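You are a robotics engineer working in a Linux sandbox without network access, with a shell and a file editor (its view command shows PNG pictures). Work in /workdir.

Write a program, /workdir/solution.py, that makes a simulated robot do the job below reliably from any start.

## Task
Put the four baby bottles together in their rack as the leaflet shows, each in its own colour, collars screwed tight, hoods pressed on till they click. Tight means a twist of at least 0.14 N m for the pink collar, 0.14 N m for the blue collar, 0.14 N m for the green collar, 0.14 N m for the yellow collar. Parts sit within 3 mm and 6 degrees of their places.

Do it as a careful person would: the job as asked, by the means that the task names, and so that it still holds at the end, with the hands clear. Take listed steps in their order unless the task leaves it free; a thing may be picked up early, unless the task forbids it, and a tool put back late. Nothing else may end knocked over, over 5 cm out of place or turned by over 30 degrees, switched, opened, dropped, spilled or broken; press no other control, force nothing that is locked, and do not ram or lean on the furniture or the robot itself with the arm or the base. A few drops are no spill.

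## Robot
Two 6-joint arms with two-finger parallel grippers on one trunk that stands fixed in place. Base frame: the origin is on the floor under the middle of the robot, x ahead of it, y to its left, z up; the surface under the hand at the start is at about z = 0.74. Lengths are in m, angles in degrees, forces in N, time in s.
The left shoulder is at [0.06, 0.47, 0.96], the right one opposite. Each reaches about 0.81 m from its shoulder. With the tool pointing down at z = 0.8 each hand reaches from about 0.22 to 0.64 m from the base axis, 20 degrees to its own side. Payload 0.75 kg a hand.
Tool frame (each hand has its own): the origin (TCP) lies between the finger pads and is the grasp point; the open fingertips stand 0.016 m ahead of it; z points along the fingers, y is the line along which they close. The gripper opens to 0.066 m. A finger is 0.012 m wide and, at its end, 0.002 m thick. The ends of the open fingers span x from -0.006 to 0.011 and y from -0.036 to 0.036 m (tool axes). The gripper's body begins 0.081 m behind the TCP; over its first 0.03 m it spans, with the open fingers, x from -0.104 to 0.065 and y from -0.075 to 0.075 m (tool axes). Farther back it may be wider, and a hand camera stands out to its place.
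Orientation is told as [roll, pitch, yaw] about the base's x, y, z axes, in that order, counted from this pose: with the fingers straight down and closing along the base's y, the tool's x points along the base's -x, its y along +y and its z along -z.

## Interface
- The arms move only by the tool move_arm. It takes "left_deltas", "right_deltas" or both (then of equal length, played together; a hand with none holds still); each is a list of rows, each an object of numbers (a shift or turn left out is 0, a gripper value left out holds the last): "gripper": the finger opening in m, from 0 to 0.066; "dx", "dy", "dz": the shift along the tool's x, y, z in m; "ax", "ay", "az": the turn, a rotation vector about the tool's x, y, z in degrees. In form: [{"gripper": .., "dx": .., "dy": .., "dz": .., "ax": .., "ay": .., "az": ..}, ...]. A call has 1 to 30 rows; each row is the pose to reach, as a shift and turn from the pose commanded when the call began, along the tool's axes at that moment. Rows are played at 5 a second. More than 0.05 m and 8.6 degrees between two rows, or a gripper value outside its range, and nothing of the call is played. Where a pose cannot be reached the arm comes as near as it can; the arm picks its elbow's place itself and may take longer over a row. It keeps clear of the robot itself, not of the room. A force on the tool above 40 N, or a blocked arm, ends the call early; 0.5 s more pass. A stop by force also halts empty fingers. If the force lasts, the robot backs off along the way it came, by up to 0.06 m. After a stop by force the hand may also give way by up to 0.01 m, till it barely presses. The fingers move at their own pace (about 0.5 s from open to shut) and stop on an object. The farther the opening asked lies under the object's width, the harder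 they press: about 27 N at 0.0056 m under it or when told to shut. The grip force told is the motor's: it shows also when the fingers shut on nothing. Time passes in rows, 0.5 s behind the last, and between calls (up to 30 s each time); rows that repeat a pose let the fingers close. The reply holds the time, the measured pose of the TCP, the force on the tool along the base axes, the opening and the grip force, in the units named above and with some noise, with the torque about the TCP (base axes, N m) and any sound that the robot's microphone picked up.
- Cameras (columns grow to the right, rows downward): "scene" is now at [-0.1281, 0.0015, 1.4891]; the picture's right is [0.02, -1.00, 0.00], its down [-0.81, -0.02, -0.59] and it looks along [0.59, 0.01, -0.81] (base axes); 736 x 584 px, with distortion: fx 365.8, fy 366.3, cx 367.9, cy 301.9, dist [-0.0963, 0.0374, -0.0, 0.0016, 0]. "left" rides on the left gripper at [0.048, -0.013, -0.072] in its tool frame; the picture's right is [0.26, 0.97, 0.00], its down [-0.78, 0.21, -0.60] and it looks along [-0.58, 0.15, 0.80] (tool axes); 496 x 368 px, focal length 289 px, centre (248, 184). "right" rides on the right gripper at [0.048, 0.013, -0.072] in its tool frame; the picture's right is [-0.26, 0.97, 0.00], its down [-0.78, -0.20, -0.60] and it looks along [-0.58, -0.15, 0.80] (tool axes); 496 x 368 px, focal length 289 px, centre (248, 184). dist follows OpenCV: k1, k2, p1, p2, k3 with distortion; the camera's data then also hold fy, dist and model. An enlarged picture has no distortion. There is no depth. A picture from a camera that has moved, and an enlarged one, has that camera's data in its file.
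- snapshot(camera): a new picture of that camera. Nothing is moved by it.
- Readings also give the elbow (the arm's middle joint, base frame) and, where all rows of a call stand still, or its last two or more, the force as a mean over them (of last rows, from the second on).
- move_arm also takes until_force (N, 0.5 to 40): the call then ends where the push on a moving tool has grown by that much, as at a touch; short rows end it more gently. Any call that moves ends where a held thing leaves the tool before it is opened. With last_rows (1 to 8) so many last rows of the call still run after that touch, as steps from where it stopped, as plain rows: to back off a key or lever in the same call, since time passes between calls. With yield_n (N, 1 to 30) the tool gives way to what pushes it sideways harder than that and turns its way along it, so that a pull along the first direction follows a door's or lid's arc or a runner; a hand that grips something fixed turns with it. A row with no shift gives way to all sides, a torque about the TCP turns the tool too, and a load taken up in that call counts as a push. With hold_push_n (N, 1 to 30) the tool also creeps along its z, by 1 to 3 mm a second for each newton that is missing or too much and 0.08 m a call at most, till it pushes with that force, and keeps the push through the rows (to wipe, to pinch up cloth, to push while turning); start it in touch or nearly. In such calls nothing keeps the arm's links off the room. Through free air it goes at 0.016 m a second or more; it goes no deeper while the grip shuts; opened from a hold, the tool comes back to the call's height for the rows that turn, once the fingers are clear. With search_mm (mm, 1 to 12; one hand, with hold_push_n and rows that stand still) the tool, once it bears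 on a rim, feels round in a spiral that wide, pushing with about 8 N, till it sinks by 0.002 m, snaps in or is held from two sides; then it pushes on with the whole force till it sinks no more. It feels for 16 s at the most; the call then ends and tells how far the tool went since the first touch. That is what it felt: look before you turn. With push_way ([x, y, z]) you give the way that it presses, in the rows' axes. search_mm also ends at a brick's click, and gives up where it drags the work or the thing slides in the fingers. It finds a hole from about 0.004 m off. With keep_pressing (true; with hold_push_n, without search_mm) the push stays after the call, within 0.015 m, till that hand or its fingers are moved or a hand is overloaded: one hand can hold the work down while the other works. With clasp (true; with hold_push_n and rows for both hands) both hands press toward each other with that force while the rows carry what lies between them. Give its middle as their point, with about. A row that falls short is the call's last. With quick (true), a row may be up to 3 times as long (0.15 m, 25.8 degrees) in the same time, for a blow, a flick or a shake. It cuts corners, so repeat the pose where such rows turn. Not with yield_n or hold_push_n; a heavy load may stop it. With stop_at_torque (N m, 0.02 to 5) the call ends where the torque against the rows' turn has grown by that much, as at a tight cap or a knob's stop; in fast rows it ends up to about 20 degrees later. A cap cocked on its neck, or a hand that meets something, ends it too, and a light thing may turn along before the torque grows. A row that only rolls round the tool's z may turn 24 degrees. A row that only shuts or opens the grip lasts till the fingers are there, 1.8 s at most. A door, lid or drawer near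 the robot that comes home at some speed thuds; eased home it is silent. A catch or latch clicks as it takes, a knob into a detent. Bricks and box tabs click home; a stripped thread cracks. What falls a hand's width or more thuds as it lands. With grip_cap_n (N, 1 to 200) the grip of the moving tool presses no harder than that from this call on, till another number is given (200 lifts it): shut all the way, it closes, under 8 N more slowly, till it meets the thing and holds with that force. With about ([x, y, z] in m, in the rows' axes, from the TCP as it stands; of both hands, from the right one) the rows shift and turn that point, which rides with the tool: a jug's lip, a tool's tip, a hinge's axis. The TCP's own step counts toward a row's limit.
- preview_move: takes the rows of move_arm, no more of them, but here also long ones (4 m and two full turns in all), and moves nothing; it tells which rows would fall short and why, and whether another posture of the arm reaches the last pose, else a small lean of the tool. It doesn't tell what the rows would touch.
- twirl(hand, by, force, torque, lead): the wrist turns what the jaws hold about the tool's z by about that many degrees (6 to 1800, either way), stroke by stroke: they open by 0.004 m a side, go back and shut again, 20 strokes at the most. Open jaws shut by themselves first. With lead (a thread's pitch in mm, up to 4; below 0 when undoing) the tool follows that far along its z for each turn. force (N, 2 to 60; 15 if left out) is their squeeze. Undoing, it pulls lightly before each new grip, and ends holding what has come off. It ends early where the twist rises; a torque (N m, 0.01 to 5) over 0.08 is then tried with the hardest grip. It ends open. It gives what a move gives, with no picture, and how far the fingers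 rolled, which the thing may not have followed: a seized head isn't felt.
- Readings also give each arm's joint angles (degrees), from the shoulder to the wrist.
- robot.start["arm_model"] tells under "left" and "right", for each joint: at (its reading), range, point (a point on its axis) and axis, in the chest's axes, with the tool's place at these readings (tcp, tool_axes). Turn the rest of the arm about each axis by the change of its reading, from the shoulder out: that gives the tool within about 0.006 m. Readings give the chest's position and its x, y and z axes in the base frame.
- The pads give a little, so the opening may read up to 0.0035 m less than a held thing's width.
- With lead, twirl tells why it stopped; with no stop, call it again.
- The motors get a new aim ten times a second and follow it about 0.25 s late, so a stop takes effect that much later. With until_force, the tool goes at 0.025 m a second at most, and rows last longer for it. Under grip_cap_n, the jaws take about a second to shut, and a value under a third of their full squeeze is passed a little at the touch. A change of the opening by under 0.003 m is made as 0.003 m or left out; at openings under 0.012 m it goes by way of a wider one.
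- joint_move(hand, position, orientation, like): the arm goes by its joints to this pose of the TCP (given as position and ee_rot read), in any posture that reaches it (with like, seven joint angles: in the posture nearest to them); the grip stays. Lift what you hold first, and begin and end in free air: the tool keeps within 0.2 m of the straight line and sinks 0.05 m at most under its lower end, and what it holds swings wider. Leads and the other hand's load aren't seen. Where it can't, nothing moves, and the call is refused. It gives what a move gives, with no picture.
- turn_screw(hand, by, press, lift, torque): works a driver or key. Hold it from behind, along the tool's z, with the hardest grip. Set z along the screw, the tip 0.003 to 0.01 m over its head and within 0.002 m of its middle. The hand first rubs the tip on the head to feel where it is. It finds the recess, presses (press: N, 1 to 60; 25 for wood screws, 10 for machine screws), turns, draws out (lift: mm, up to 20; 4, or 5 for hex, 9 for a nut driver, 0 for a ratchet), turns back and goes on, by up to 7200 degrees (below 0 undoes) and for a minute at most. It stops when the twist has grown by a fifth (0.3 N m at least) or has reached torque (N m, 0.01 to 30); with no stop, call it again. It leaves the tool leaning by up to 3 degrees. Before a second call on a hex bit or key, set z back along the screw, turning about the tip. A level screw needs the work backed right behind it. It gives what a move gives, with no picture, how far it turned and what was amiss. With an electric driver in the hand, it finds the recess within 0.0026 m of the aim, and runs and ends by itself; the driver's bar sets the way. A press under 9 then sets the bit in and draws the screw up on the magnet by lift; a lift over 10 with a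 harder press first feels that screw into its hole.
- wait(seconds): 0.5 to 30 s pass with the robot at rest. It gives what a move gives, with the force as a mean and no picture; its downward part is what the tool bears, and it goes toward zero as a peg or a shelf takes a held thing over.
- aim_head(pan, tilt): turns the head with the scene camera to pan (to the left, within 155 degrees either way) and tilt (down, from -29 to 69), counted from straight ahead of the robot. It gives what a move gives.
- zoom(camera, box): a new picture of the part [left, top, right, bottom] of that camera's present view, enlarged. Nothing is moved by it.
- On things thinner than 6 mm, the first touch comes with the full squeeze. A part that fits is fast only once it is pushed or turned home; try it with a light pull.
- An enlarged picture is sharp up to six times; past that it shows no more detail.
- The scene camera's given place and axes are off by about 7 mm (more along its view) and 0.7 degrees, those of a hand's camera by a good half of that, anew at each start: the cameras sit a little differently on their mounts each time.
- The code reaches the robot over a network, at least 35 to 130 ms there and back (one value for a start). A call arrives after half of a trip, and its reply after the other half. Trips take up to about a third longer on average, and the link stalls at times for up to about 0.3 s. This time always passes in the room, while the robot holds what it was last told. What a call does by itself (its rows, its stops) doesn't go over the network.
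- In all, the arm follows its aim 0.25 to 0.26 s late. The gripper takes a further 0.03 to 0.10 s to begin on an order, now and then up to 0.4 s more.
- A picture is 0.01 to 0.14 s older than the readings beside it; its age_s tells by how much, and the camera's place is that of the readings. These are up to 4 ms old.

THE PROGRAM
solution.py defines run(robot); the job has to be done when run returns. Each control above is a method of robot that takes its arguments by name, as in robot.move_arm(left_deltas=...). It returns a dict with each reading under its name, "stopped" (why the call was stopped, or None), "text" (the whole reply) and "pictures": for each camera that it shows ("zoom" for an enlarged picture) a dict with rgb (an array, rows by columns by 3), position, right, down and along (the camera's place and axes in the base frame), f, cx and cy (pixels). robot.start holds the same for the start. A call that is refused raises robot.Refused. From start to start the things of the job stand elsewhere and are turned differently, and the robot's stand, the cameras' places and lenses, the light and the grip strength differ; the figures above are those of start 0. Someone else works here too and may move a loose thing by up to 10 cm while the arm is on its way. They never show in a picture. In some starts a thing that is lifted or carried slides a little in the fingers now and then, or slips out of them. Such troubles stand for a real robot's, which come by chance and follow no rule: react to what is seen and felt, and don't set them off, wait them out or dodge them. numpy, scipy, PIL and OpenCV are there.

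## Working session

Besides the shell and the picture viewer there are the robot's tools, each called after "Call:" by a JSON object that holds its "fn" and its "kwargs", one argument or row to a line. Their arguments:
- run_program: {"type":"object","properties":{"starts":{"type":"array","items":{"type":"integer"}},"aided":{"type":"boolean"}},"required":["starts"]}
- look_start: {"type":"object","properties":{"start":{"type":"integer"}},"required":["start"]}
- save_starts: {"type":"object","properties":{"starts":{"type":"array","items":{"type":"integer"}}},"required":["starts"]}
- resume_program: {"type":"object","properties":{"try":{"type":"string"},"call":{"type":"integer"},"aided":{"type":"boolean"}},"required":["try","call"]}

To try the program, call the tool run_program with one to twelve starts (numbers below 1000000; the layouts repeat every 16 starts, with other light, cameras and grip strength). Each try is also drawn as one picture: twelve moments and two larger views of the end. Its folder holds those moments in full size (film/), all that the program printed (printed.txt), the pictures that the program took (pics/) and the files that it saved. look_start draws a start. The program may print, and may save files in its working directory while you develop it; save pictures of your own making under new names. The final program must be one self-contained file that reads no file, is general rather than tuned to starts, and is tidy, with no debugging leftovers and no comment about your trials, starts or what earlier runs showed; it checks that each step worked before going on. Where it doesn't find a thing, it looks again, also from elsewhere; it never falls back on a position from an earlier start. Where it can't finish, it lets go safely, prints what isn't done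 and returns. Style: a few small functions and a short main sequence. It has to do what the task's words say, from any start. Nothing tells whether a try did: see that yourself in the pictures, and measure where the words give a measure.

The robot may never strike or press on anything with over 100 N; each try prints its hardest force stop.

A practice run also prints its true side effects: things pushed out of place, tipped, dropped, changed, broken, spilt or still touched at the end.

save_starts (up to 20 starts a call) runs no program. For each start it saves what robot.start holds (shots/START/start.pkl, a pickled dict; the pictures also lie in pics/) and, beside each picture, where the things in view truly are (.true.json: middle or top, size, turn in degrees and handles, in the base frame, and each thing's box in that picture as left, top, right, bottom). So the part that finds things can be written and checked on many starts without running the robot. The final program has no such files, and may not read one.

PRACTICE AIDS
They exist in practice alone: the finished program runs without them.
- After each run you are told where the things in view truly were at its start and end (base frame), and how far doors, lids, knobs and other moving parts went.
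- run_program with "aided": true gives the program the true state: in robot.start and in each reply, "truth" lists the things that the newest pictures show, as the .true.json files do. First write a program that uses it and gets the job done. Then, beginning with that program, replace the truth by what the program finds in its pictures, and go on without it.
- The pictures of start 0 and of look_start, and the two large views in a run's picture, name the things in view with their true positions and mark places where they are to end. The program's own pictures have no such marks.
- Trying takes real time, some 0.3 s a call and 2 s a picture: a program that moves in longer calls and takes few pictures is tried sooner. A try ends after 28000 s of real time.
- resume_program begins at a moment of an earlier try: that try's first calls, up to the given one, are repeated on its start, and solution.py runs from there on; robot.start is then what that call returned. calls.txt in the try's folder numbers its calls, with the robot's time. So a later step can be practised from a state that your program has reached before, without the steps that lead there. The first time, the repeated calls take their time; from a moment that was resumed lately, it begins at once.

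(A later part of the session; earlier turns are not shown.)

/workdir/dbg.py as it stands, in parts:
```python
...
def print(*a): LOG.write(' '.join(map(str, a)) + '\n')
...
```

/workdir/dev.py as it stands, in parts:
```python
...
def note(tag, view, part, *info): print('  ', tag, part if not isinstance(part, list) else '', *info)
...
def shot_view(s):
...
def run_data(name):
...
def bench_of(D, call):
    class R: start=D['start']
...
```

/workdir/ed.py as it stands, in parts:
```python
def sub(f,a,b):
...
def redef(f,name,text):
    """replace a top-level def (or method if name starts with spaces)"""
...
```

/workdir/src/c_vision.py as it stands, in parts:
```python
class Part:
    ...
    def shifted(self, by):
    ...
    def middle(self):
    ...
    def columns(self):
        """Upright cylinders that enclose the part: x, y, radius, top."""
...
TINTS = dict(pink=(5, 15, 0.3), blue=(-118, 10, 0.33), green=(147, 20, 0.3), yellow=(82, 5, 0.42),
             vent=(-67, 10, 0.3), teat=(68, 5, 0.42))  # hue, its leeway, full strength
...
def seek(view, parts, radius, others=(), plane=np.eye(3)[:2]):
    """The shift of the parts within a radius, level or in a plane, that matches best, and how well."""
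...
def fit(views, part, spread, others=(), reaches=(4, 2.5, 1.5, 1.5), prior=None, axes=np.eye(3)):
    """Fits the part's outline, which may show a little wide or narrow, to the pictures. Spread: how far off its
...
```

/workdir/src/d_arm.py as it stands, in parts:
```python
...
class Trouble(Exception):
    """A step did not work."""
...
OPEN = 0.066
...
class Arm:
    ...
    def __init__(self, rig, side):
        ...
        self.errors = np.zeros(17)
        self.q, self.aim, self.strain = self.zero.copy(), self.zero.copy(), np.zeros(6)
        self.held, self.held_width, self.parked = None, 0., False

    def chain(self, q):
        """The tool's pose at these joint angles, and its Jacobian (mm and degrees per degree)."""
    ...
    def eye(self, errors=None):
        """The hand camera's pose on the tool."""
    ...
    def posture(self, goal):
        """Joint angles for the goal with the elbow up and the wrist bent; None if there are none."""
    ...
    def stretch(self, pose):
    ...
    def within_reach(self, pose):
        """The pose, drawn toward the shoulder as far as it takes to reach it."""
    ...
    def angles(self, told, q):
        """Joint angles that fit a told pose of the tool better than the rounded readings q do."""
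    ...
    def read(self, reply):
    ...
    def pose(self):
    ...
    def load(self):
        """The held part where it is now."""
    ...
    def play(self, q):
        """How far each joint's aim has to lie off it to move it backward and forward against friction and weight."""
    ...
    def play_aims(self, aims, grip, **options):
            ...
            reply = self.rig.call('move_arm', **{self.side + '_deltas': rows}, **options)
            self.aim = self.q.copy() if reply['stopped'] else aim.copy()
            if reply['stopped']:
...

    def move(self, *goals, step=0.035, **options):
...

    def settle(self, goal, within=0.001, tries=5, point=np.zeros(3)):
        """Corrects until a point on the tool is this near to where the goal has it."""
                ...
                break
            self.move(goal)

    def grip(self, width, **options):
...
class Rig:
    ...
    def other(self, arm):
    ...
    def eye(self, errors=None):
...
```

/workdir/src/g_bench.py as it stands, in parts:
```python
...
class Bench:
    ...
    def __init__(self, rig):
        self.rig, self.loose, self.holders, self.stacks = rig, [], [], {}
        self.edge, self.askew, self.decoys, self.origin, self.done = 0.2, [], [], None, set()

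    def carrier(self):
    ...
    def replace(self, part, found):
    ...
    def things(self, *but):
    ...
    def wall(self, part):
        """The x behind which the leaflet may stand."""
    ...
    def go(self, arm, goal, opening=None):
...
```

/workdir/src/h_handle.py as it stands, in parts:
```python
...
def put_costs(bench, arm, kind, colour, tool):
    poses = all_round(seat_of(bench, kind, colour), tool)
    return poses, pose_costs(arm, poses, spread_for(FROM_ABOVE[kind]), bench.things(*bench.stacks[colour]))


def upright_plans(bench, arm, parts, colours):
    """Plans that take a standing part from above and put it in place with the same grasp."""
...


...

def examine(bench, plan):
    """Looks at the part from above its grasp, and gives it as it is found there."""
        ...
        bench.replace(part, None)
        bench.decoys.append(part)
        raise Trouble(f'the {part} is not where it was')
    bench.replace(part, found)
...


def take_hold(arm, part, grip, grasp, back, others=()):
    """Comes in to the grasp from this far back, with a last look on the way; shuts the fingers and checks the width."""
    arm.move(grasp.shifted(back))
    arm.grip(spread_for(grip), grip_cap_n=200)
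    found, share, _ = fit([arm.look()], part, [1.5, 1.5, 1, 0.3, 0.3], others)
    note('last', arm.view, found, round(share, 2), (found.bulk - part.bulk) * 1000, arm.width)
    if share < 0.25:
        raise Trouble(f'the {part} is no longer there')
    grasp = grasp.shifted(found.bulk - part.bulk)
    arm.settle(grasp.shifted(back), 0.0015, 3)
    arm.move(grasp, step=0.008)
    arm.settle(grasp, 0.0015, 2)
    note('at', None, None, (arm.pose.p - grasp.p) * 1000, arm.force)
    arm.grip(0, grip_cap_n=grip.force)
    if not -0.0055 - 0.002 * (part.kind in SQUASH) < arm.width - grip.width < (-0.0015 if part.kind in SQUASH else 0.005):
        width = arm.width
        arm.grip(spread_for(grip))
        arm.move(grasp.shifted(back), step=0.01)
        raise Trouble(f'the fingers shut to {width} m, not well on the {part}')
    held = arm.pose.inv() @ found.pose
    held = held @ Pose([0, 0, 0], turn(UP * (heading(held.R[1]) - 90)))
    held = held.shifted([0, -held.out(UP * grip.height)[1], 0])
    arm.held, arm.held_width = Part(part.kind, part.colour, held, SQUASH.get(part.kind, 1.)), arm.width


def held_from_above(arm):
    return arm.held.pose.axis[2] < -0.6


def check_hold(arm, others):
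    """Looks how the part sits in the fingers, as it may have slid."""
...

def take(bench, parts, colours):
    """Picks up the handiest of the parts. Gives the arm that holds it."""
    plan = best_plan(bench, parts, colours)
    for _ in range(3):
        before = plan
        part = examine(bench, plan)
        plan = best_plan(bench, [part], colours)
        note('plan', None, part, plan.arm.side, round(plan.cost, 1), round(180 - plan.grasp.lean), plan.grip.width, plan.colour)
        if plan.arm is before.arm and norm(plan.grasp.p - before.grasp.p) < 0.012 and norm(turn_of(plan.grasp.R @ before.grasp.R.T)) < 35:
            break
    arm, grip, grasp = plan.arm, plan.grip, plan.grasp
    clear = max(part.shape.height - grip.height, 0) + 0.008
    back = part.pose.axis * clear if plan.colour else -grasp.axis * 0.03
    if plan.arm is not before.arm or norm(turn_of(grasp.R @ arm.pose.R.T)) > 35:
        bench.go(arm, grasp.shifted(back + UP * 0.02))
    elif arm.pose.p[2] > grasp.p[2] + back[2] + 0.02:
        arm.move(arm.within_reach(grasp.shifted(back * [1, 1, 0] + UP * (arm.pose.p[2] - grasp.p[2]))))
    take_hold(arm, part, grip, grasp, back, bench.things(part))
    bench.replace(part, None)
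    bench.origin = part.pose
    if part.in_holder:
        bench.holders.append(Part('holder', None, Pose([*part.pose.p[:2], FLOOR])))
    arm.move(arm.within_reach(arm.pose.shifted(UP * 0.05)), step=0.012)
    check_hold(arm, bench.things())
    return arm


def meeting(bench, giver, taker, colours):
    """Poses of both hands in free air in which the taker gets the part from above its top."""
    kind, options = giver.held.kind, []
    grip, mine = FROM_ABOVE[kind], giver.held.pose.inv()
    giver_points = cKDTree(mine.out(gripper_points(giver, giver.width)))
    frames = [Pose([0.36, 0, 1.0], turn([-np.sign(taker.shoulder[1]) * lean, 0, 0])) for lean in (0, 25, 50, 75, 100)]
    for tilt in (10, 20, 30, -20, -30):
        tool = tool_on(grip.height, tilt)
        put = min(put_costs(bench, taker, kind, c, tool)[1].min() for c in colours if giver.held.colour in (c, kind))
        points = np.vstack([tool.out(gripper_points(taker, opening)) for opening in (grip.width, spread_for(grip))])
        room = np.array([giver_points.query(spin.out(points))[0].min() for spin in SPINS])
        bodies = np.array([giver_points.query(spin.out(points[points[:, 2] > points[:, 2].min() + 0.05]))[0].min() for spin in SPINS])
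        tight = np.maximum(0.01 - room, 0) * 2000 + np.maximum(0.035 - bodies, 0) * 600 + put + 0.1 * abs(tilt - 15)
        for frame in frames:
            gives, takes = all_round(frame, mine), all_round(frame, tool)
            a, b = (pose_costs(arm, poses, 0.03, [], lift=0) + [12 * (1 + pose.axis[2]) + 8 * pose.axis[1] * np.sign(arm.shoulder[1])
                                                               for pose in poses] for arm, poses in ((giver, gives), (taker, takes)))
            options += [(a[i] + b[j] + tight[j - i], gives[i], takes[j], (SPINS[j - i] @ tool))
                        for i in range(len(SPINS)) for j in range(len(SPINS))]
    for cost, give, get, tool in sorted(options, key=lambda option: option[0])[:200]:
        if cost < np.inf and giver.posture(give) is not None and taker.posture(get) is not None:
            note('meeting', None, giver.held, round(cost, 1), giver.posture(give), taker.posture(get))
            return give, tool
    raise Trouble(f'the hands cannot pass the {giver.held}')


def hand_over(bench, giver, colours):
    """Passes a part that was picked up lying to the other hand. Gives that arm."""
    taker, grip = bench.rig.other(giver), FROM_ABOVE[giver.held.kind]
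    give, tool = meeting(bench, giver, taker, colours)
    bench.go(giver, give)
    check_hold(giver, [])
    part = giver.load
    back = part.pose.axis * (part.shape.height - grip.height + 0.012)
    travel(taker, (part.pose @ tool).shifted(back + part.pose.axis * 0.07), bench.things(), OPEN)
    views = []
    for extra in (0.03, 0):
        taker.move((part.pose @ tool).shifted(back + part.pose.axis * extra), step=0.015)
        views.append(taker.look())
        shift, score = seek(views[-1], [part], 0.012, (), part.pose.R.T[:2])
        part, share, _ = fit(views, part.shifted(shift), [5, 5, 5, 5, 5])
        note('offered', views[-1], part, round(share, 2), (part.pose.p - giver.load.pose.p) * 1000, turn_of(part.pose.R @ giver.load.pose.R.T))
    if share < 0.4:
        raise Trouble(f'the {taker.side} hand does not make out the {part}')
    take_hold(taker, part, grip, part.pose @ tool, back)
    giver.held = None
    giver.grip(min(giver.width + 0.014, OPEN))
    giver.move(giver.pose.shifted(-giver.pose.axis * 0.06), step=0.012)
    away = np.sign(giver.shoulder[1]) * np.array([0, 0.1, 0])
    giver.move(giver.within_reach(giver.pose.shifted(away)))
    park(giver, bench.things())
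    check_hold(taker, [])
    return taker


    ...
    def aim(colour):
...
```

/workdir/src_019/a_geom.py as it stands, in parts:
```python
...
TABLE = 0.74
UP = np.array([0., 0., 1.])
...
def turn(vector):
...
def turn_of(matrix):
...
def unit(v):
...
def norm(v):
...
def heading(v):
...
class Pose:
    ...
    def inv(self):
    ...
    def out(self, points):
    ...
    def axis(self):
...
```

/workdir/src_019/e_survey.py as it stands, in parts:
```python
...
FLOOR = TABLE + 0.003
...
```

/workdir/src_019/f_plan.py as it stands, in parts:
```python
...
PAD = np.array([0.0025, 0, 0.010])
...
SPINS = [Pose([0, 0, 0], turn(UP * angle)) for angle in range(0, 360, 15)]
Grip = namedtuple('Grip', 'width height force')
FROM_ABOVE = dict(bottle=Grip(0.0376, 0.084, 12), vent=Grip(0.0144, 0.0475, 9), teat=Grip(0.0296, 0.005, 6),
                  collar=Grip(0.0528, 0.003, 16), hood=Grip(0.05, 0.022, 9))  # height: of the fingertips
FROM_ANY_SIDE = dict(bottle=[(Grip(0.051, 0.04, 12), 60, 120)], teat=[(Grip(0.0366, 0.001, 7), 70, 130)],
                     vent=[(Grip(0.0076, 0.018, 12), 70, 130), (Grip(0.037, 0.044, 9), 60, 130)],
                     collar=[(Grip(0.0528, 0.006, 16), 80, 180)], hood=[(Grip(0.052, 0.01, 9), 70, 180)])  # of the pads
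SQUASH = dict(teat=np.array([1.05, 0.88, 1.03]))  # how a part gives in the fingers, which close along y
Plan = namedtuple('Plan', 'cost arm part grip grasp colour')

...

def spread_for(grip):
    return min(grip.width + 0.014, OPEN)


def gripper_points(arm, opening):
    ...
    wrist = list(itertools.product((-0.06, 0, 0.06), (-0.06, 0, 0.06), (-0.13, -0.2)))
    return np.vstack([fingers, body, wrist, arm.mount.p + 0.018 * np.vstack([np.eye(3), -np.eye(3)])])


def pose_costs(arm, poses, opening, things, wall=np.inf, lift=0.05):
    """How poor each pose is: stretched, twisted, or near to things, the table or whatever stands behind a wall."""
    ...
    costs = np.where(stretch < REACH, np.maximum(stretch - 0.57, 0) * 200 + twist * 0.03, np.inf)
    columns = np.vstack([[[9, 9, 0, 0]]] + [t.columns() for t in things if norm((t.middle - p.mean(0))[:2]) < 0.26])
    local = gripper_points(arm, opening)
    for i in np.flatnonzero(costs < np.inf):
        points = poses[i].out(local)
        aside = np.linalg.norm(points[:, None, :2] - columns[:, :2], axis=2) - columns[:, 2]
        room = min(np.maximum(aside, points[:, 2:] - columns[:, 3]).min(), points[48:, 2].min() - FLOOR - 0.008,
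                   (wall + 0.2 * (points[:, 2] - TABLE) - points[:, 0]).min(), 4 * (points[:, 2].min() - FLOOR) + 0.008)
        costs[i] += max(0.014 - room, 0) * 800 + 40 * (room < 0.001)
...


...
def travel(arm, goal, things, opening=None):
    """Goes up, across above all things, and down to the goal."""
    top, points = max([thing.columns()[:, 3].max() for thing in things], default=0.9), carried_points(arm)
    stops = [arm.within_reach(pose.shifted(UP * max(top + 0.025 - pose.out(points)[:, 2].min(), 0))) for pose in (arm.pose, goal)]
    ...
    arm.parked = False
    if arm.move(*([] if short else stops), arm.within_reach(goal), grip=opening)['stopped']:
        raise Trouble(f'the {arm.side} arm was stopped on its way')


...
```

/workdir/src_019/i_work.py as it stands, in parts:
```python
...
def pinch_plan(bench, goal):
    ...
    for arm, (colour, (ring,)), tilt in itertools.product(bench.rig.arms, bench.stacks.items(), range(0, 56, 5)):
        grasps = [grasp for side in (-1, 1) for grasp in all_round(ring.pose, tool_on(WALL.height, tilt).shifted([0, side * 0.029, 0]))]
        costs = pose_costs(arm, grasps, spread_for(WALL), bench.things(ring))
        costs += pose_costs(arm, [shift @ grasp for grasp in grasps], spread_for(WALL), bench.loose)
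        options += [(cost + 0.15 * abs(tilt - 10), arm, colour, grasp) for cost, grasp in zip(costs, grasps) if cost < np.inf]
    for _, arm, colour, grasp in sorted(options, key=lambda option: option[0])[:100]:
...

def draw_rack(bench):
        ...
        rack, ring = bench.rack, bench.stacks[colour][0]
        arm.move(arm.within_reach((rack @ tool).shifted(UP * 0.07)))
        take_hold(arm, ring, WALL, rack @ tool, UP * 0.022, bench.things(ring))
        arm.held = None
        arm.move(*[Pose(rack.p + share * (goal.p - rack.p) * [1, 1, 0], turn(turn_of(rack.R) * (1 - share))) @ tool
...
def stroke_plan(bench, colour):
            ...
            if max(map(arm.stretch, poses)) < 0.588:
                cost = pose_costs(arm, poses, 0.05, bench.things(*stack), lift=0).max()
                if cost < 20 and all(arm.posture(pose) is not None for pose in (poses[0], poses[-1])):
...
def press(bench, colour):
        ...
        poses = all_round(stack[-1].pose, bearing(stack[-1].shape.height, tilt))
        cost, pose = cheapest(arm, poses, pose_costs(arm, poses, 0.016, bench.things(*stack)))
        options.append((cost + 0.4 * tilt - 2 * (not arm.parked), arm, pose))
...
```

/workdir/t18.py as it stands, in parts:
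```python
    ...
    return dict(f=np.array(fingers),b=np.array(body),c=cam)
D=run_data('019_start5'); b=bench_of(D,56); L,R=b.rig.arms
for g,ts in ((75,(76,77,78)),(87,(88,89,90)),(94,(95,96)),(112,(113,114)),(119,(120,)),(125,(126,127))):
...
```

```bash
cd /workdir && sed -i 's/b=bench_of(D,56)/b=bench_of(D,56)/' t18.py && python3 t18.py 2>&1 | cut -c1-260; python3 - <<'E'
from dev import *
D=run_data('019_start13'); ims=[shot_view(D['shots'][0]).rgb.astype(np.uint8)]
E
ls runs/019_start5/film | head -20
```

```text
75 76 angle 105 [('ff', 38, [-9, 26, -9], [10, -33, 16]), ('bb', 62, [-104, 75, -81], [-84, -75, -81]), ('bf', 64, [-54, -35, -81], [-5, 35, 16])]
75 77 angle 106 [('ff', 14, [-8, -24, 0], [10, 33, 16]), ('bb', 38, [-104, 75, -81], [-104, -65, -81]), ('bf', 73, [-24, -25, -81], [-5, 33, 16])]
75 78 angle 102 [('ff', 13, [-6, 18, 8], [10, -14, 16]), ('bb', 32, [-104, 75, -81], [-94, -65, -81]), ('bf', 74, [-24, -15, -81], [-5, 16, 16])]
87 88 angle 57 [('bf', 2, [-104, -5, -95], [21, -49, -49]), ('bc', 4, [-104, 35, -95], [62, -33, -56]), ('bb', 14, [-104, 45, -111], [65, -45, -81])]
87 89 angle 56 [('bf', 1, [-94, -15, -81], [18, -46, -34]), ('bc', 4, [-104, 25, -95], [51, -41, -62]), ('bb', 12, [-104, 35, -111], [65, -45, -81])]
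87 90 angle 51 [('bc', 2, [-94, -5, -95], [51, -41, -62]), ('bb', 3, [-104, -5, -111], [45, -45, -81]), ('bf', 5, [-94, -35, -81], [21, -32, -49])]
94 95 angle 62 [('bb', 3, [-104, 75, -111], [55, -75, -81]), ('bf', 4, [-94, -15, -81], [-11, -42, -19]), ('bc', 8, [-104, 75, -81], [68, -45, -68])]
94 96 angle 61 [('bb', 2, [-104, 75, -95], [65, -65, -81]), ('bf', 3, [-94, -5, -81], [2, -46, -34]), ('bc', 8, [-104, 65, -81], [68, -45, -68])]
112 113 angle 59 [('bc', 2, [-104, 55, -81], [59, -12, -62]), ('bf', 3, [-74, -5, -81], [16, -41, -19]), ('bb', 5, [-104, 55, -111], [65, -35, -81])]
112 114 angle 60 [('bc', 2, [-94, 25, -95], [44, -39, -68]), ('bb', 2, [-94, 45, -111], [65, -45, -81]), ('bf', 2, [-84, -5, -95], [21, -51, -49])]
119 120 angle 58 [('bc', 1, [-94, 55, -111], [68, -45, -68]), ('bf', 2, [-104, -5, -81], [2, -33, -49]), ('bb', 6, [-104, 55, -111], [65, -45, -81])]
125 126 angle 58 [('bc', 1, [-84, 55, -95], [62, -33, -56]), ('bf', 3, [-84, -15, -81], [2, -42, -19]), ('bb', 5, [-104, 65, -111], [65, -35, -81])]
125 127 angle 56 [('bb', 2, [-104, 65, -81], [65, -5, -81]), ('bc', 2, [-94, 35, -95], [46, -29, -68]), ('bf', 2, [-94, 5, -111], [24, -55, -64])]
00_0s.png
01_24s.png
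02_70s.png
03_102s.png
04_136s.png
05_173s.png
06_241s.png
07_302s.png
08_375s.png
09_463s.png
10_647s.png
11_741s.png
```

View /workdir/runs/019_start5/film/08_375s.png

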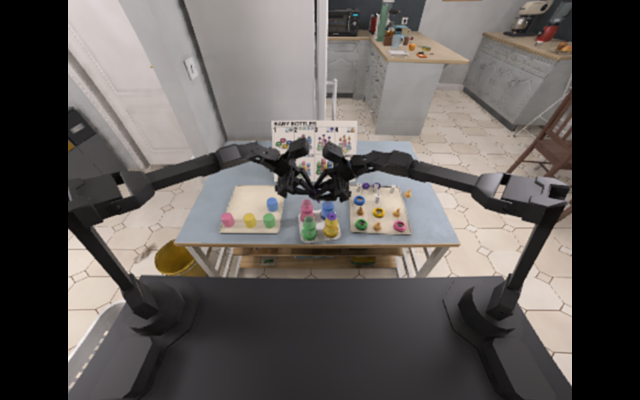

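```bash
cd /workdir && grep -n "rest=\|, rest" src/*.py; python3 - <<'E'
from ed import *
# ---- arm: ramped push, reset detection
redef('d_arm','    follow','''
    def follow(self, path, push=0., grip=None, **options):
        """Plays a path of joint angles. Each aim leads its joint by the joint's play and by what it takes
        to push downward with this force, which is eased in."""
        aims, reached, way = [], path[0] + self.strain, np.zeros(6)
        loaded = self.push or push
        while len(aims) < len(path) - 1 or self.push < push:
            q, self.push = path[min(len(aims) + 1, len(path) - 1)], min(self.push + 3, push)
            self.strain = -self.push * np.degrees(self.chain(q)[1][2]) / 1000 / self.STIFFNESS
            moves = abs(q + self.strain - reached) > [0.03, 0.03, 0.04, 0.1, 0.1, 0.3]
            way, reached = np.where(moves, np.sign(q + self.strain - reached), way), np.where(moves, q + self.strain, reached)
            back, forth = self.play(q)
            lead = (back + forth) / 2 + way * (forth - back) / 2
            aims.append(reached + lead)
        reply = self.play_aims(aims, grip, **options)
        if reply['stopped'] or push > 20 and self.force[2] < 4:  # the robot has dropped its aim
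            self.aim, self.strain, self.push = self.q.copy(), np.zeros(6), 0
        elif not loaded:
            slack = self.aim - self.q
            self.aim += np.where(way, 0.5 * (lead - slack), np.clip(slack, back - 0.1, forth + 0.1) - slack)
        if self.held and self.width < 0.5 * self.held_width:
            part, self.held = self.held, None
            raise Trouble(f'the {part} slipped out')
        return reply
''')
sub('d_arm',"self.aim = self.q.copy() if reply['stopped'] else aim.copy()","self.aim = aim.copy()")
sub('d_arm',"self.q, self.aim, self.strain = self.zero.copy(), self.zero.copy(), np.zeros(6)","self.q, self.aim, self.strain, self.push = self.zero.copy(), self.zero.copy(), np.zeros(6), 0")
sub('d_arm','''    def settle(self''','''    def glide(self, *goals, **options):
        """A move that should touch nothing."""
        if self.move(*goals, **options)['stopped']:
            raise Trouble(f'the {self.side} arm was stopped on its way')

    def settle(self''')
sub('d_arm','''                break
            self.move(goal)''','''                break
            self.glide(goal)''')
# ---- plan
sub('f_plan','''    if arm.move(*([] if short else stops), arm.within_reach(goal), grip=opening)['stopped']:
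        raise Trouble(f'the {arm.side} arm was stopped on its way')
''','''    arm.glide(*([] if short else stops), arm.within_reach(goal), grip=opening)
''')
sub('f_plan',"(Grip(0.037, 0.044, 9), 60, 130)","(Grip(0.037, 0.044, 9), 30, 130)")
sub('f_plan','''    return np.vstack([fingers, body, wrist, arm.mount.p + 0.018 * np.vstack([np.eye(3), -np.eye(3)])])
''','''    camera = arm.mount.out(np.array(list(itertools.product((-0.02, 0, 0.02), (-0.02, 0, 0.02), (0, -0.03)))))
    return np.vstack([fingers, body, wrist, camera])


def columns_of(things):
    return np.vstack([[[9, 9, 0, 0]]] + [thing.columns() for thing in things])


def clearance(points, columns):
    aside = np.linalg.norm(points[:, None, :2] - columns[:, :2], axis=2) - columns[:, 2]
    return np.maximum(aside, points[:, 2:] - columns[:, 3]).min()
''')
sub('f_plan','''    columns = np.vstack([[[9, 9, 0, 0]]] + [t.columns() for t in things if norm((t.middle - p.mean(0))[:2]) < 0.26])
''','''    columns = columns_of(t for t in things if norm((t.middle - p.mean(0))[:2]) < 0.26)
''')
sub('f_plan','''        aside = np.linalg.norm(points[:, None, :2] - columns[:, :2], axis=2) - columns[:, 2]
        room = min(np.maximum(aside, points[:, 2:] - columns[:, 3]).min(), points[48:, 2].min() - FLOOR - 0.008,
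''','''        room = min(clearance(points, columns), points[48:, 2].min() - FLOOR - 0.008,
''')
E
cat > t30.py <<'E'
"""pick plans for lying vents, cost breakdown"""
from dev import *
D=run_data('019_start5'); ERR=pickle.load(open('errs.pkl','rb'))
b=bench_of(D,282); arm=b.rig.right; arm.errors=np.zeros(17); b.rig.left.errors=np.zeros(17)
for i in (85,101):
    part=shot_view(D['shots'][i]).parts[0]; things=[t for t in b.things() if norm(t.middle-part.middle)>.02]; print(part.middle,heading(part.pose.axis))
    for grip,tips,tilts in [(FROM_ABOVE['vent'],True,range(25,56,5))]+[(g,False,range(a,z+1,10)) for g,a,z in FROM_ANY_SIDE['vent']]:
        for t in tilts:
            for sg in (1,-1):
                P=[p for p in all_round(part.pose,tool_on(grip.height,sg*t,tips)) if p.lean>130]
                if P:
                    c=pose_costs(arm,P,spread_for(grip),things,b.wall(part)); k=c.argmin()
                    if c[k]<200: print('  ',grip.width,sg*t,round(c[k],1),'lean',round(180-P[k].lean),'cl',P[k].R[2,1].round(2),'nothing',pose_costs(arm,[P[k]],spread_for(grip),[],b.wall(part)).round(1),'nowall',pose_costs(arm,[P[k]],spread_for(grip),things).round(1),arm.stretch(P[k]).__round__(3))
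E
python3 t30.py
```

```text
src/d_arm.py:131:    def follow(self, path, push=0., grip=None, rest=0, **options):
src/e_survey.py:39:        return [(0, rests[0][1] + 0.011)] + rests[:2 if usual else None]
[ 0.72 -0.28  0.75] 166.64908695379623
   0.0144 25 58.5 lean 45 cl -0.01 nothing [13.8] nowall [58.5] 0.537
   0.0144 -25 53.8 lean 49 cl -0.46 nothing [11.3] nowall [53.8] 0.567
   0.0144 30 14.2 lean 40 cl -0.01 nothing [4.3] nowall [14.2] 0.546
   0.0144 -30 52.9 lean 40 cl 0.01 nothing [1.1] nowall [52.9] 0.549
   0.0144 35 14.3 lean 35 cl -0.01 nothing [4.3] nowall [14.3] 0.557
   0.0144 -35 53.4 lean 42 cl 0.48 nothing [1.5] nowall [53.4] 0.522
   0.0144 40 14.3 lean 30 cl -0.01 nothing [4.3] nowall [14.3] 0.569
   0.0144 -40 53.1 lean 32 cl 0.25 nothing [1.2] nowall [53.1] 0.551
   0.0144 45 17.0 lean 25 cl -0.01 nothing [7.1] nowall [17.] 0.582
   0.0144 -45 14.5 lean 25 cl 0.01 nothing [4.5] nowall [14.5] 0.586
   0.0144 50 19.7 lean 20 cl -0.01 nothing [10.] nowall [19.7] 0.596
   0.0144 -50 54.0 lean 33 cl 0.48 nothing [1.4] nowall [54.] 0.552
   0.0144 55 55.7 lean 43 cl -0.67 nothing [3.7] nowall [55.7] 0.539
   0.0144 -55 53.5 lean 31 cl 0.48 nothing [5.4] nowall [53.5] 0.565
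   0.037 30 56.8 lean 40 cl -0.01 nothing [7.3] nowall [56.8] 0.556
   0.037 -30 54.6 lean 41 cl -0.23 nothing [2.9] nowall [54.6] 0.575
   0.037 40 12.0 lean 32 cl -0.25 nothing [5.] nowall [12.] 0.558
   0.037 -40 9.0 lean 32 cl 0.25 nothing [2.] nowall [9.] 0.561
   0.037 50 14.0 lean 24 cl -0.25 nothing [7.] nowall [14.] 0.582
   0.037 -50 56.1 lean 24 cl 0.25 nothing [56.1] nowall [11.6] 0.586
   0.037 60 59.6 lean 29 cl -0.48 nothing [59.6] nowall [59.6] 0.585
   0.037 -60 66.6 lean 42 cl 0.67 nothing [66.6] nowall [66.6] 0.567
   0.037 70 74.8 lean 43 cl -0.67 nothing [74.8] nowall [74.8] 0.592
   0.037 -70 79.8 lean 43 cl 0.67 nothing [79.8] nowall [73.5] 0.596
[ 0.72 -0.34  0.75] 161.8239912240209
   0.0144 25 55.5 lean 40 cl 0.25 nothing [55.5] nowall [55.5] 0.554
   0.0144 -25 52.3 lean 40 cl -0.25 nothing [1.1] nowall [52.3] 0.557
   0.0144 30 54.9 lean 36 cl 0.25 nothing [5.9] nowall [54.9] 0.567
   0.0144 -30 51.9 lean 36 cl -0.25 nothing [1.2] nowall [51.9] 0.57
   0.0144 35 57.1 lean 31 cl 0.25 nothing [6.6] nowall [57.1] 0.581
   0.0144 -35 54.6 lean 31 cl -0.25 nothing [4.1] nowall [54.6] 0.585
   0.0144 40 20.0 lean 27 cl 0.25 nothing [9.8] nowall [20.] 0.596
   0.0144 -40 54.9 lean 41 cl 0.62 nothing [1.8] nowall [54.9] 0.517
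   0.0144 45 57.8 lean 40 cl -0.62 nothing [3.6] nowall [57.8] 0.523
   0.0144 -45 56.0 lean 40 cl 0.62 nothing [1.8] nowall [56.] 0.526
   0.0144 50 58.3 lean 28 cl -0.43 nothing [4.] nowall [58.3] 0.557
   0.0144 -50 55.7 lean 28 cl 0.43 nothing [8.4] nowall [55.7] 0.561
   0.0144 55 57.8 lean 26 cl -0.43 nothing [4.4] nowall [57.8] 0.571
   0.0144 -55 57.0 lean 38 cl 0.62 nothing [6.6] nowall [57.] 0.549
   0.037 30 58.4 lean 35 cl -0.21 nothing [8.1] nowall [58.4] 0.544
   0.037 -30 55.4 lean 34 cl -0.02 nothing [1.1] nowall [55.4] 0.564
   0.037 40 58.7 lean 26 cl -0.21 nothing [4.2] nowall [58.7] 0.566
   0.037 -40 55.7 lean 26 cl 0.21 nothing [8.7] nowall [55.7] 0.569
   0.037 50 59.7 lean 28 cl -0.43 nothing [57.4] nowall [59.7] 0.568
   0.037 -50 58.2 lean 28 cl 0.43 nothing [58.2] nowall [57.5] 0.571
   0.037 60 63.7 lean 26 cl -0.43 nothing [19.2] nowall [63.7] 0.595
   0.037 -60 67.7 lean 39 cl 0.62 nothing [67.7] nowall [67.7] 0.573
```

```bash
cd /workdir && python3 - <<'E'
from ed import *
redef('f_plan','gripper_points','''
def gripper_points(arm, width, play=0.):
    """Points on the fingers (the tips first), the body and the camera, in the tool's axes. The fingers take up the
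    room from this width outward by their play."""
    fingers = [(PAD[0] + i * (0.0075 + 0.17 * s), side * (width / 2 + j * (play + 0.002 + 0.25 * s)), 0.016 - s)
               for s in (0, 0.008, 0.016, 0.025, 0.035, 0.05, 0.065, 0.08) for i in (-1, 0, 1) for j in (0, 1) for side in (-1, 1)]
    body = list(itertools.product(np.linspace(-0.104, 0.065, 9), np.linspace(-0.075, 0.075, 8), [-0.081]))
    wrist = list(itertools.product((-0.06, 0, 0.06), (-0.06, 0, 0.06), (-0.13, -0.2)))
    camera = arm.mount.out(np.array(list(itertools.product((-0.02, 0, 0.02), (-0.02, 0, 0.02), (0, -0.03)))))
    return np.vstack([fingers, body, wrist, camera])
''')
sub('f_plan','def pose_costs(arm, poses, opening, things','def pose_costs(arm, poses, width, things')
sub('f_plan','local = gripper_points(arm, opening)','local = gripper_points(arm, width, PLAY)')
sub('f_plan','''def spread_for(grip):
    return min(grip.width + 0.014, OPEN)''','''def opening_for(width):
    return min(width + 2 * PLAY, OPEN)''')
sub('f_plan','''Grip = namedtuple(''','''PLAY = 0.007  # of each open finger beside what it is to grip
Grip = namedtuple(''')
sub('f_plan',"Plan = namedtuple('Plan', 'cost arm part grip grasp colour')","Plan = namedtuple('Plan', 'cost arm part grip grasp')")
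sub('f_plan',"SQUASH = ","MOST_TILT = 50  # a part that is held more aslant than this has to be passed to the other hand\nSQUASH = ")
sub('f_plan',"teat=[(Grip(0.0366, 0.001, 7), 70, 130)]","teat=[(Grip(0.0366, 0.001, 7), 70, 130)]")
sub('f_plan',"max([thing.columns()[:, 3].max() for thing in things], default=0.9)","columns_of(things)[:, 3].max()")
sub('f_plan',"[[[9, 9, 0, 0]]]","[[[9, 9, 0, TABLE]]]")

sub('h_handle',"pose_costs(arm, poses, spread_for(FROM_ABOVE[kind]), bench","pose_costs(arm, poses, FROM_ABOVE[kind].width, bench")
s=open('src/h_handle.py').read()
a=s.index('def upright_plans'); b=s.index('def examine')
s=s[:a]+'''def grasps(kind, standing):
    """The grips for a part that stands or has fallen, each with a tilt and the tool's pose on the part."""
    for tilt in range(0, 46, 5) if standing else (*range(25, MOST_TILT, 5), *range(-25, -MOST_TILT, -5)):
        yield FROM_ABOVE[kind], tilt, tool_on(FROM_ABOVE[kind].height, tilt)
    for grip, least, most in [] if standing else FROM_ANY_SIDE[kind]:
        for tilt in (*range(least, most + 1, 10), *range(-least, -most - 1, -10)):
            yield grip, tilt, tool_on(grip.height, tilt, tips=False)


def plans(bench, arm, parts, colours, standing):
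    """The ways to take one of the parts, each with the cost of the grasp and of getting the part to its place."""
    for grip, tilt, tool in grasps(parts[0].kind, standing):
        direct = abs(tilt) <= MOST_TILT
        puts = {c: put_costs(bench, arm, parts[0].kind, c, tool)[1].min() for c in colours if direct}
        for part in parts:
            cost = (min(puts[c] for c in colours if part.colour in (c, part.kind)) + 0.12 * abs(tilt - 12) if direct
                    else 20 + 0.3 * max(90 - abs(tilt), 0)) + 5 * (grip is not FROM_ABOVE[part.kind])
            poses = [pose for pose in all_round(part.pose, tool) if pose.lean > 130]
            for pose, more in zip(poses, pose_costs(arm, poses, grip.width, bench.things(part), bench.wall(part)) if poses else ()):
                more += 30 * sum(norm(pose.p - failed.p) < 0.012 and norm(turn_of(pose.R @ failed.R.T)) < 25 for failed in bench.failed)
                yield Plan(cost + more + (0 if standing else 0.1 * (180 - pose.lean) + 15 * abs(pose.R[2, 1])), arm, part, grip, pose)


def best_plan(bench, parts, colours):
    options = []
    for arm, standing in itertools.product(bench.rig.arms, (True, False)):
        near = [part for part in parts if norm(part.middle - arm.shoulder) < 0.8 and (part.pose.lean < 35) == standing]
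        options += plans(bench, arm, near, colours, standing) if near else []
    for plan in sorted(options, key=lambda plan: plan.cost)[:60]:
        if plan.cost < np.inf and plan.arm.posture(plan.grasp) is not None:
            return plan
    raise Trouble(f'there is no way to take the {parts[0]}')


'''+s[b:]
open('src/h_handle.py','w').write(s)
sub('h_handle','''        bench.decoys.append(part)
''','''        (bench.decoys if any(norm(part.middle - other.middle) < 0.01 for other in bench.missed) else bench.missed).append(part)
''')
sub('g_bench','''        self.edge, self.askew, self.decoys, self.origin, self.done = 0.2, [], [], None, set()
''','''        self.edge, self.askew, self.done = 0.2, [], set()
        self.missed, self.decoys = [], []  # finds that a closer look did not bear out, once and twice
        self.failed, self.vacant = [], []  # grasps that did not work; spots that parts were taken from
''')
redef('h_handle','take_hold','''
def take_hold(arm, part, grip, grasp, back, others=()):
    """Comes in to the grasp from this far back, with a last look on the way, and shuts the fingers.
    Gives whether they hold the part."""
    arm.glide(grasp.shifted(back))
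    arm.grip(opening_for(grip.width), grip_cap_n=200)
    found, share, _ = fit([arm.look()], part, [1.5, 1.5, 1, 0.3, 0.3], others)
    note('last', arm.view, found, round(share, 2), (found.bulk - part.bulk) * 1000, arm.width)
    if share < 0.25:
        raise Trouble(f'the {part} is no longer there')
    grasp = grasp.shifted(found.bulk - part.bulk)
    arm.settle(grasp.shifted(back), 0.0015, 3)
    arm.glide(grasp, step=0.008)
    arm.settle(grasp, 0.0015, 2)
    note('at', None, None, (arm.pose.p - grasp.p) * 1000, arm.force)
    reached = norm(arm.pose.p - grasp.p) < 0.0055
    if reached:
        arm.grip(0, grip_cap_n=grip.force)
    note('shut', None, None, arm.width)
    if not reached or not -0.0055 - 0.002 * (part.kind in SQUASH) < arm.width - grip.width < (-0.0015 if part.kind in SQUASH else 0.005):
        arm.grip(opening_for(grip.width))
        arm.move(grasp.shifted(back), step=0.01)
        return False
    held = arm.pose.inv() @ found.pose
    held = held @ Pose([0, 0, 0], turn(UP * (heading(held.R[1]) - 90)))
    held = held.shifted([0, -held.out(UP * grip.height)[1], 0])
    arm.held, arm.held_width = Part(part.kind, part.colour, held, SQUASH.get(part.kind, 1.)), arm.width
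    return True
''')
sub('h_handle','return arm.held.pose.axis[2] < -0.6','return arm.held.pose.lean > 180 - MOST_TILT - 7')
redef('h_handle','take','''
def take(bench, parts, colours):
    """Picks up the handiest of the parts. Gives the arm that holds it."""
    plan = best_plan(bench, parts, colours)
    for _ in range(3):
        before = plan
        plan = best_plan(bench, [examine(bench, plan)], colours)
        note('plan', None, plan.part, plan.arm.side, round(plan.cost, 1), round(180 - plan.grasp.lean), plan.grip.width, round(180 - (plan.part.pose.inv() @ plan.grasp).lean))
        if plan.arm is before.arm and norm(plan.grasp.p - before.grasp.p) < 0.012 and norm(turn_of(plan.grasp.R @ before.grasp.R.T)) < 35:
            break
    _, arm, part, grip, grasp = plan
    back = part.pose.axis * (part.shape.height - grip.height + 0.008) if part.pose.lean < 35 else -grasp.axis * 0.03
    if plan.arm is not before.arm or norm(turn_of(grasp.R @ arm.pose.R.T)) > 35:
        bench.go(arm, grasp.shifted(back + UP * 0.02))
    elif arm.pose.p[2] > grasp.p[2] + back[2] + 0.02:
        arm.glide(arm.within_reach(grasp.shifted(back * [1, 1, 0] + UP * (arm.pose.p[2] - grasp.p[2]))))
    if not take_hold(arm, part, grip, grasp, back, bench.things(part)):
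        bench.failed.append(grasp)
        raise Trouble(f'the fingers do not get hold of the {part}')
    bench.replace(part, None)
    if part.in_holder:
        bench.holders.append(Part('holder', None, Pose([*part.pose.p[:2], FLOOR])))
    elif part.middle[2] < FLOOR + 0.06:
        bench.vacant.append(part.middle)
    arm.glide(arm.within_reach(arm.pose.shifted(UP * 0.05)), step=0.012)
    check_hold(arm, bench.things())
    return arm
''')
redef('h_handle','meeting','''
def meeting(bench, giver, taker, colours):
    """The giver's pose in free air, and the taker's pose on the part, in which it gets the part from above its top."""
    kind, options = giver.held.kind, []
    grip, mine = FROM_ABOVE[kind], giver.held.pose.inv()
    giver_points = cKDTree(mine.out(gripper_points(giver, giver.width, PLAY / 2)))
    frames = [Pose([min(bench.edge + 0.14, 0.44), 0, 0.99], turn([-np.sign(taker.shoulder[1]) * lean, 0, 0])) for lean in range(0, 101, 25)]

    def strains(arm, poses):
        return pose_costs(arm, poses, 0.03, bench.things(), bench.edge + 0.35, 0) + [
            12 * (1 + pose.axis[2]) + 8 * pose.axis[1] * np.sign(arm.shoulder[1]) for pose in poses]

    gives = [(frame, all_round(frame, mine), strains(giver, all_round(frame, mine))) for frame in frames]
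    for tilt in (10, 20, 30, 40, -10, -20, -30, -40):
        tool = tool_on(grip.height, tilt)
        cost = min(put_costs(bench, taker, kind, c, tool)[1].min() for c in colours if giver.held.colour in (c, kind)) + 0.1 * abs(tilt - 15)
        gaps = np.array([giver_points.query((spin @ tool).out(gripper_points(taker, grip.width, PLAY)))[0] for spin in SPINS])
        tight = np.maximum(0.01 - gaps.min(1), 0) * 2000 + np.maximum(0.045 - gaps[:, 60:].min(1), 0) * 400
        tight[gaps[:, 60:].min(1) < 0.028] = np.inf
        for frame, poses, a in gives:
            takes = all_round(frame, tool)
            b = strains(taker, takes)
            options += [(cost + a[i] + b[j] + tight[j - i], poses[i], takes[j], SPINS[j - i] @ tool)
                        for i, j in itertools.product(range(len(SPINS)), repeat=2)]
    for cost, give, get, tool in sorted(options, key=lambda option: option[0])[:300]:
        if cost < np.inf and giver.posture(give) is not None and taker.posture(get) is not None:
            note('meeting', None, giver.held, round(cost, 1), round(180 - mine.lean), round(180 - tool.lean), round(np.degrees(np.arccos(give.axis @ get.axis))), giver.posture(give), taker.posture(get))
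            return give, tool
    raise Trouble(f'the hands cannot pass the {giver.held}')
''')
redef('h_handle','hand_over','''
def hand_over(bench, giver, colours):
    """Passes a part that was picked up lying to the other hand. Gives that arm."""
    taker, grip = bench.rig.other(giver), FROM_ABOVE[giver.held.kind]
    give, tool = meeting(bench, giver, taker, colours)
    bench.go(giver, give)
    check_hold(giver, [])
    part, views = giver.load, []
    back = -(part.pose @ tool).axis * (part.shape.height - grip.height + 0.014)
    travel(taker, (part.pose @ tool).shifted(back + unit(back) * 0.07), bench.things(), OPEN)
    for extra in (0.025, 0):
        taker.glide((part.pose @ tool).shifted(back + unit(back) * extra), step=0.015)
        views.append(taker.look())
        shift, score = seek(views[-1], [part], 0.012, (), part.pose.R.T[:2])
        part, share, _ = fit(views, part.shifted(shift), [5, 5, 5, 5, 5])
        note('offered', views[-1], part, round(share, 2), (part.pose.p - giver.load.pose.p) * 1000, turn_of(part.pose.R @ giver.load.pose.R.T))
    if share < 0.4 or not take_hold(taker, part, grip, part.pose @ tool, back):
        raise Trouble(f'the {taker.side} hand does not get hold of the {part}')
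    giver.held = None
    giver.grip(opening_for(giver.width))
    giver.glide(giver.pose.shifted(-giver.pose.axis * 0.06), step=0.012)
    giver.glide(giver.within_reach(giver.pose.shifted([0, np.sign(giver.shoulder[1]) * 0.1, 0])))
    park(giver, bench.things())
    check_hold(taker, [])
    return taker
''')
sub('i_work',"pose_costs(arm, grasps, spread_for(WALL), bench","pose_costs(arm, grasps, WALL.width, bench")
sub('i_work',"for grasp in grasps], spread_for(WALL), bench","for grasp in grasps], WALL.width, bench")
sub('i_work','''        take_hold(arm, ring, WALL, rack @ tool, UP * 0.022, bench.things(ring))
''','''        if not take_hold(arm, ring, WALL, rack @ tool, UP * 0.022, bench.things(ring)):
            raise Trouble('the fingers do not get hold of the rack')
''')
sub('i_work',"        arm.move(arm.within_reach((rack @ tool)","        arm.glide(arm.within_reach((rack @ tool)")
sub('i_work',"cost = pose_costs(arm, poses, 0.05, bench","cost = pose_costs(arm, poses, 0.04, bench")
sub('i_work',"pose_costs(arm, poses, 0.016, bench","pose_costs(arm, poses, 0.01, bench")
s=open('src/i_work.py').read().replace('grasps = [grasp for side','pinches = [grasp for side').replace('pose_costs(arm, grasps,','pose_costs(arm, pinches,').replace('for grasp in grasps]','for grasp in pinches]').replace('zip(costs, grasps)','zip(costs, pinches)'); open('src/i_work.py','w').write(s)
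E
cat > t31.py <<'E'
"""hand-over feasibility for all fallen grasps"""
from dev import *
import time
D=run_data('019_start5'); b=bench_of(D,282)
for a in b.rig.arms: a.errors=np.zeros(17)
G,T=b.rig.right,b.rig.left
for kind in sys.argv[1:]:
    col=kind if kind in TINTS else 'green'
    if kind!='vent':
        b=bench_of(run_data('019_start13'),dict(bottle=75,teat=415-7,collar=408,hood=max(k for k,s in run_data('019_start13')['states'].items() if s['tag']=='collar'))[kind] if kind!='teat' else 299)
        for a in b.rig.arms: a.errors=np.zeros(17)
        G,T=b.rig.right,b.rig.left
    for grip,tilt,tool in grasps(kind,False):
        if abs(tilt)>MOST_TILT and abs(tilt)%20==(0 if kind!='vent' else abs(tilt)%20):
            G.held=Part(kind,col,tool.inv()); G.width=grip.width; t=time.time(); print(grip.width,tilt,end=' ')
            try: meeting(b,G,T,['green','blue'])
            except Trouble as e: print(e)
print(time.time()-t)
E
python3 t31.py vent 2>&1 | cut -c1-200
```

```text
0.0076 70    meeting vent 3.3 70 40 110 [ 41.09  30.98  64.76  39.    57.8  -62.45] [ 34.07  22.59  83.23  70.28  52.86 -91.4 ]
0.0076 80    meeting vent 1.5 80 30 109 [ 38.98  28.62  74.09  54.93  51.04 -77.25] [ 38.29  19.46  81.72  50.47  45.53 -60.75]
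0.0076 90    meeting vent 0.6 90 20 107 [ 37.24  28.13  81.16  73.15  48.9  -94.42] [ 41.76  21.2   73.33  29.37  51.25 -27.51]
0.0076 100    meeting vent 0.3 100 10 105 [ 40.54  30.59  68.9   46.48  53.35 -69.15] [ 36.4   17.58  88.42  56.05  42.76 -21.85]
0.0076 110    meeting vent 1.3 110 10 115 [ 38.63  29.18  77.11  64.05  48.76 -85.68] [ 36.4   17.58  88.42  56.05  42.76 -21.85]
0.0076 120    meeting vent 2.2 120 20 101 [ 41.92  32.78  63.93  39.08  56.53 -62.42] [33.81 19.04 91.2  61.58 46.16 76.51]
0.0076 130    meeting vent 3.0 130 20 111 [ 39.86  30.46  73.27  55.42  49.75 -77.71] [33.81 19.04 91.2  61.58 46.16 76.51]
0.0076 -70    meeting vent 2.6 70 20 90 [ 40.76  30.53  66.23  39.63  57.18 116.44] [ 38.29  25.87  66.68  38.89  62.03 -62.63]
0.0076 -80    meeting vent 1.6 80 20 97 [ 35.64  39.07  57.4   56.31  71.69 102.1 ] [43.88 20.33 73.78 21.43 49.22 -6.61]
0.0076 -90    meeting vent 2.3 90 10 99 [34.02 38.11 65.31 69.11 68.75 91.13] [43.48 27.48 59.   18.98 66.49 -3.4 ]
0.0076 -100    meeting vent 2.7 100 10 105 [ 40.24  30.29  70.19  47.23  52.86 109.63] [ 36.4   17.58  88.42  56.05  42.76 -21.85]
0.0076 -110    meeting vent 3.6 110 10 115 [38.39 29.14 78.07 64.93 48.57 92.99] [ 36.4   17.58  88.42  56.05  42.76 -21.85]
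0.0076 -120    meeting vent 4.7 120 20 101 [ 41.6   32.34  65.41  39.73  55.89 116.45] [33.81 19.04 91.2  61.58 46.16 76.51]
0.0076 -130    meeting vent 5.4 130 20 111 [ 39.59  30.31  74.38  56.27  49.42 100.99] [33.81 19.04 91.2  61.58 46.16 76.51]
0.037 60 the hands cannot pass the vent
0.037 70    meeting vent 21.8 70 40 110 [ 42.02  32.46  57.74  36.64  61.61 -57.67] [ 34.07  22.59  83.23  70.28  52.86 -91.4 ]
0.037 80    meeting vent 19.9 80 40 120 [ 39.97  29.2   68.54  51.56  53.24 -71.47] [ 34.07  22.59  83.23  70.28  52.86 -91.4 ]
0.037 90    meeting vent 17.1 90 30 119 [ 38.28  28.04  76.61  69.38  49.46 -88.19] [ 38.29  19.46  81.72  50.47  45.53 -60.75]
0.037 100    meeting vent 5.1 100 10 100 [ 46.96  25.55  75.05  34.09  35.   -59.12] [37.22 17.34 87.55 51.03 42.24 -2.29]
0.037 110    meeting vent 2.4 110 10 110 [ 44.93  24.26  82.94  61.93  28.9  -86.52] [37.22 17.34 87.55 51.03 42.24 -2.29]
0.037 120    meeting vent 3.8 120 10 119 [  43.15   24.92   88.5    92.37   31.24 -116.71] [37.22 17.34 87.55 51.03 42.24 -2.29]
0.037 130    meeting vent 5.5 130 10 129 [  41.74   27.32   91.81  113.03   39.89 -137.18] [37.22 17.34 87.55 51.03 42.24 -2.29]
0.037 -60    meeting vent 17.9 60 40 100 [34.48 34.88 61.9  60.53 69.77 93.81] [ 44.66  26.24  62.58  22.64  57.42 -36.86]
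0.037 -70    meeting vent 18.1 70 30 100 [ 41.7   31.86  59.46  37.23  60.86 121.23] [ 35.98  23.35  75.93  53.56  55.44 -75.93]
0.037 -80    meeting vent 16.8 80 20 100 [ 36.59  40.44  50.44  54.79  74.08 107.49] [ 39.84  23.07  70.96  35.3   55.76 -46.33]
0.037 -90    meeting vent 10.5 90 10 90 [ 44.01  37.13  50.18  30.5   65.76 127.96] [37.9  17.49 86.01 45.8  43.02 17.46]
0.037 -100    meeting vent 3.8 100 10 100 [ 41.95  32.71  62.85  44.05  55.1  115.44] [37.9  17.49 86.01 45.8  43.02 17.46]
0.037 -110    meeting vent 4.9 110 10 110 [40.18 30.78 71.98 61.24 49.04 99.3 ] [37.9  17.49 86.01 45.8  43.02 17.46]
0.037 -120    meeting vent 6.2 120 10 119 [38.84 30.79 78.6  80.22 47.99 81.43] [37.9  17.49 86.01 45.8  43.02 17.46]
0.037 -130    meeting vent 7.9 130 10 129 [38.   32.46 83.   97.68 51.55 65.25] [37.9  17.49 86.01 45.8  43.02 17.46]
1.3293085098266602
```

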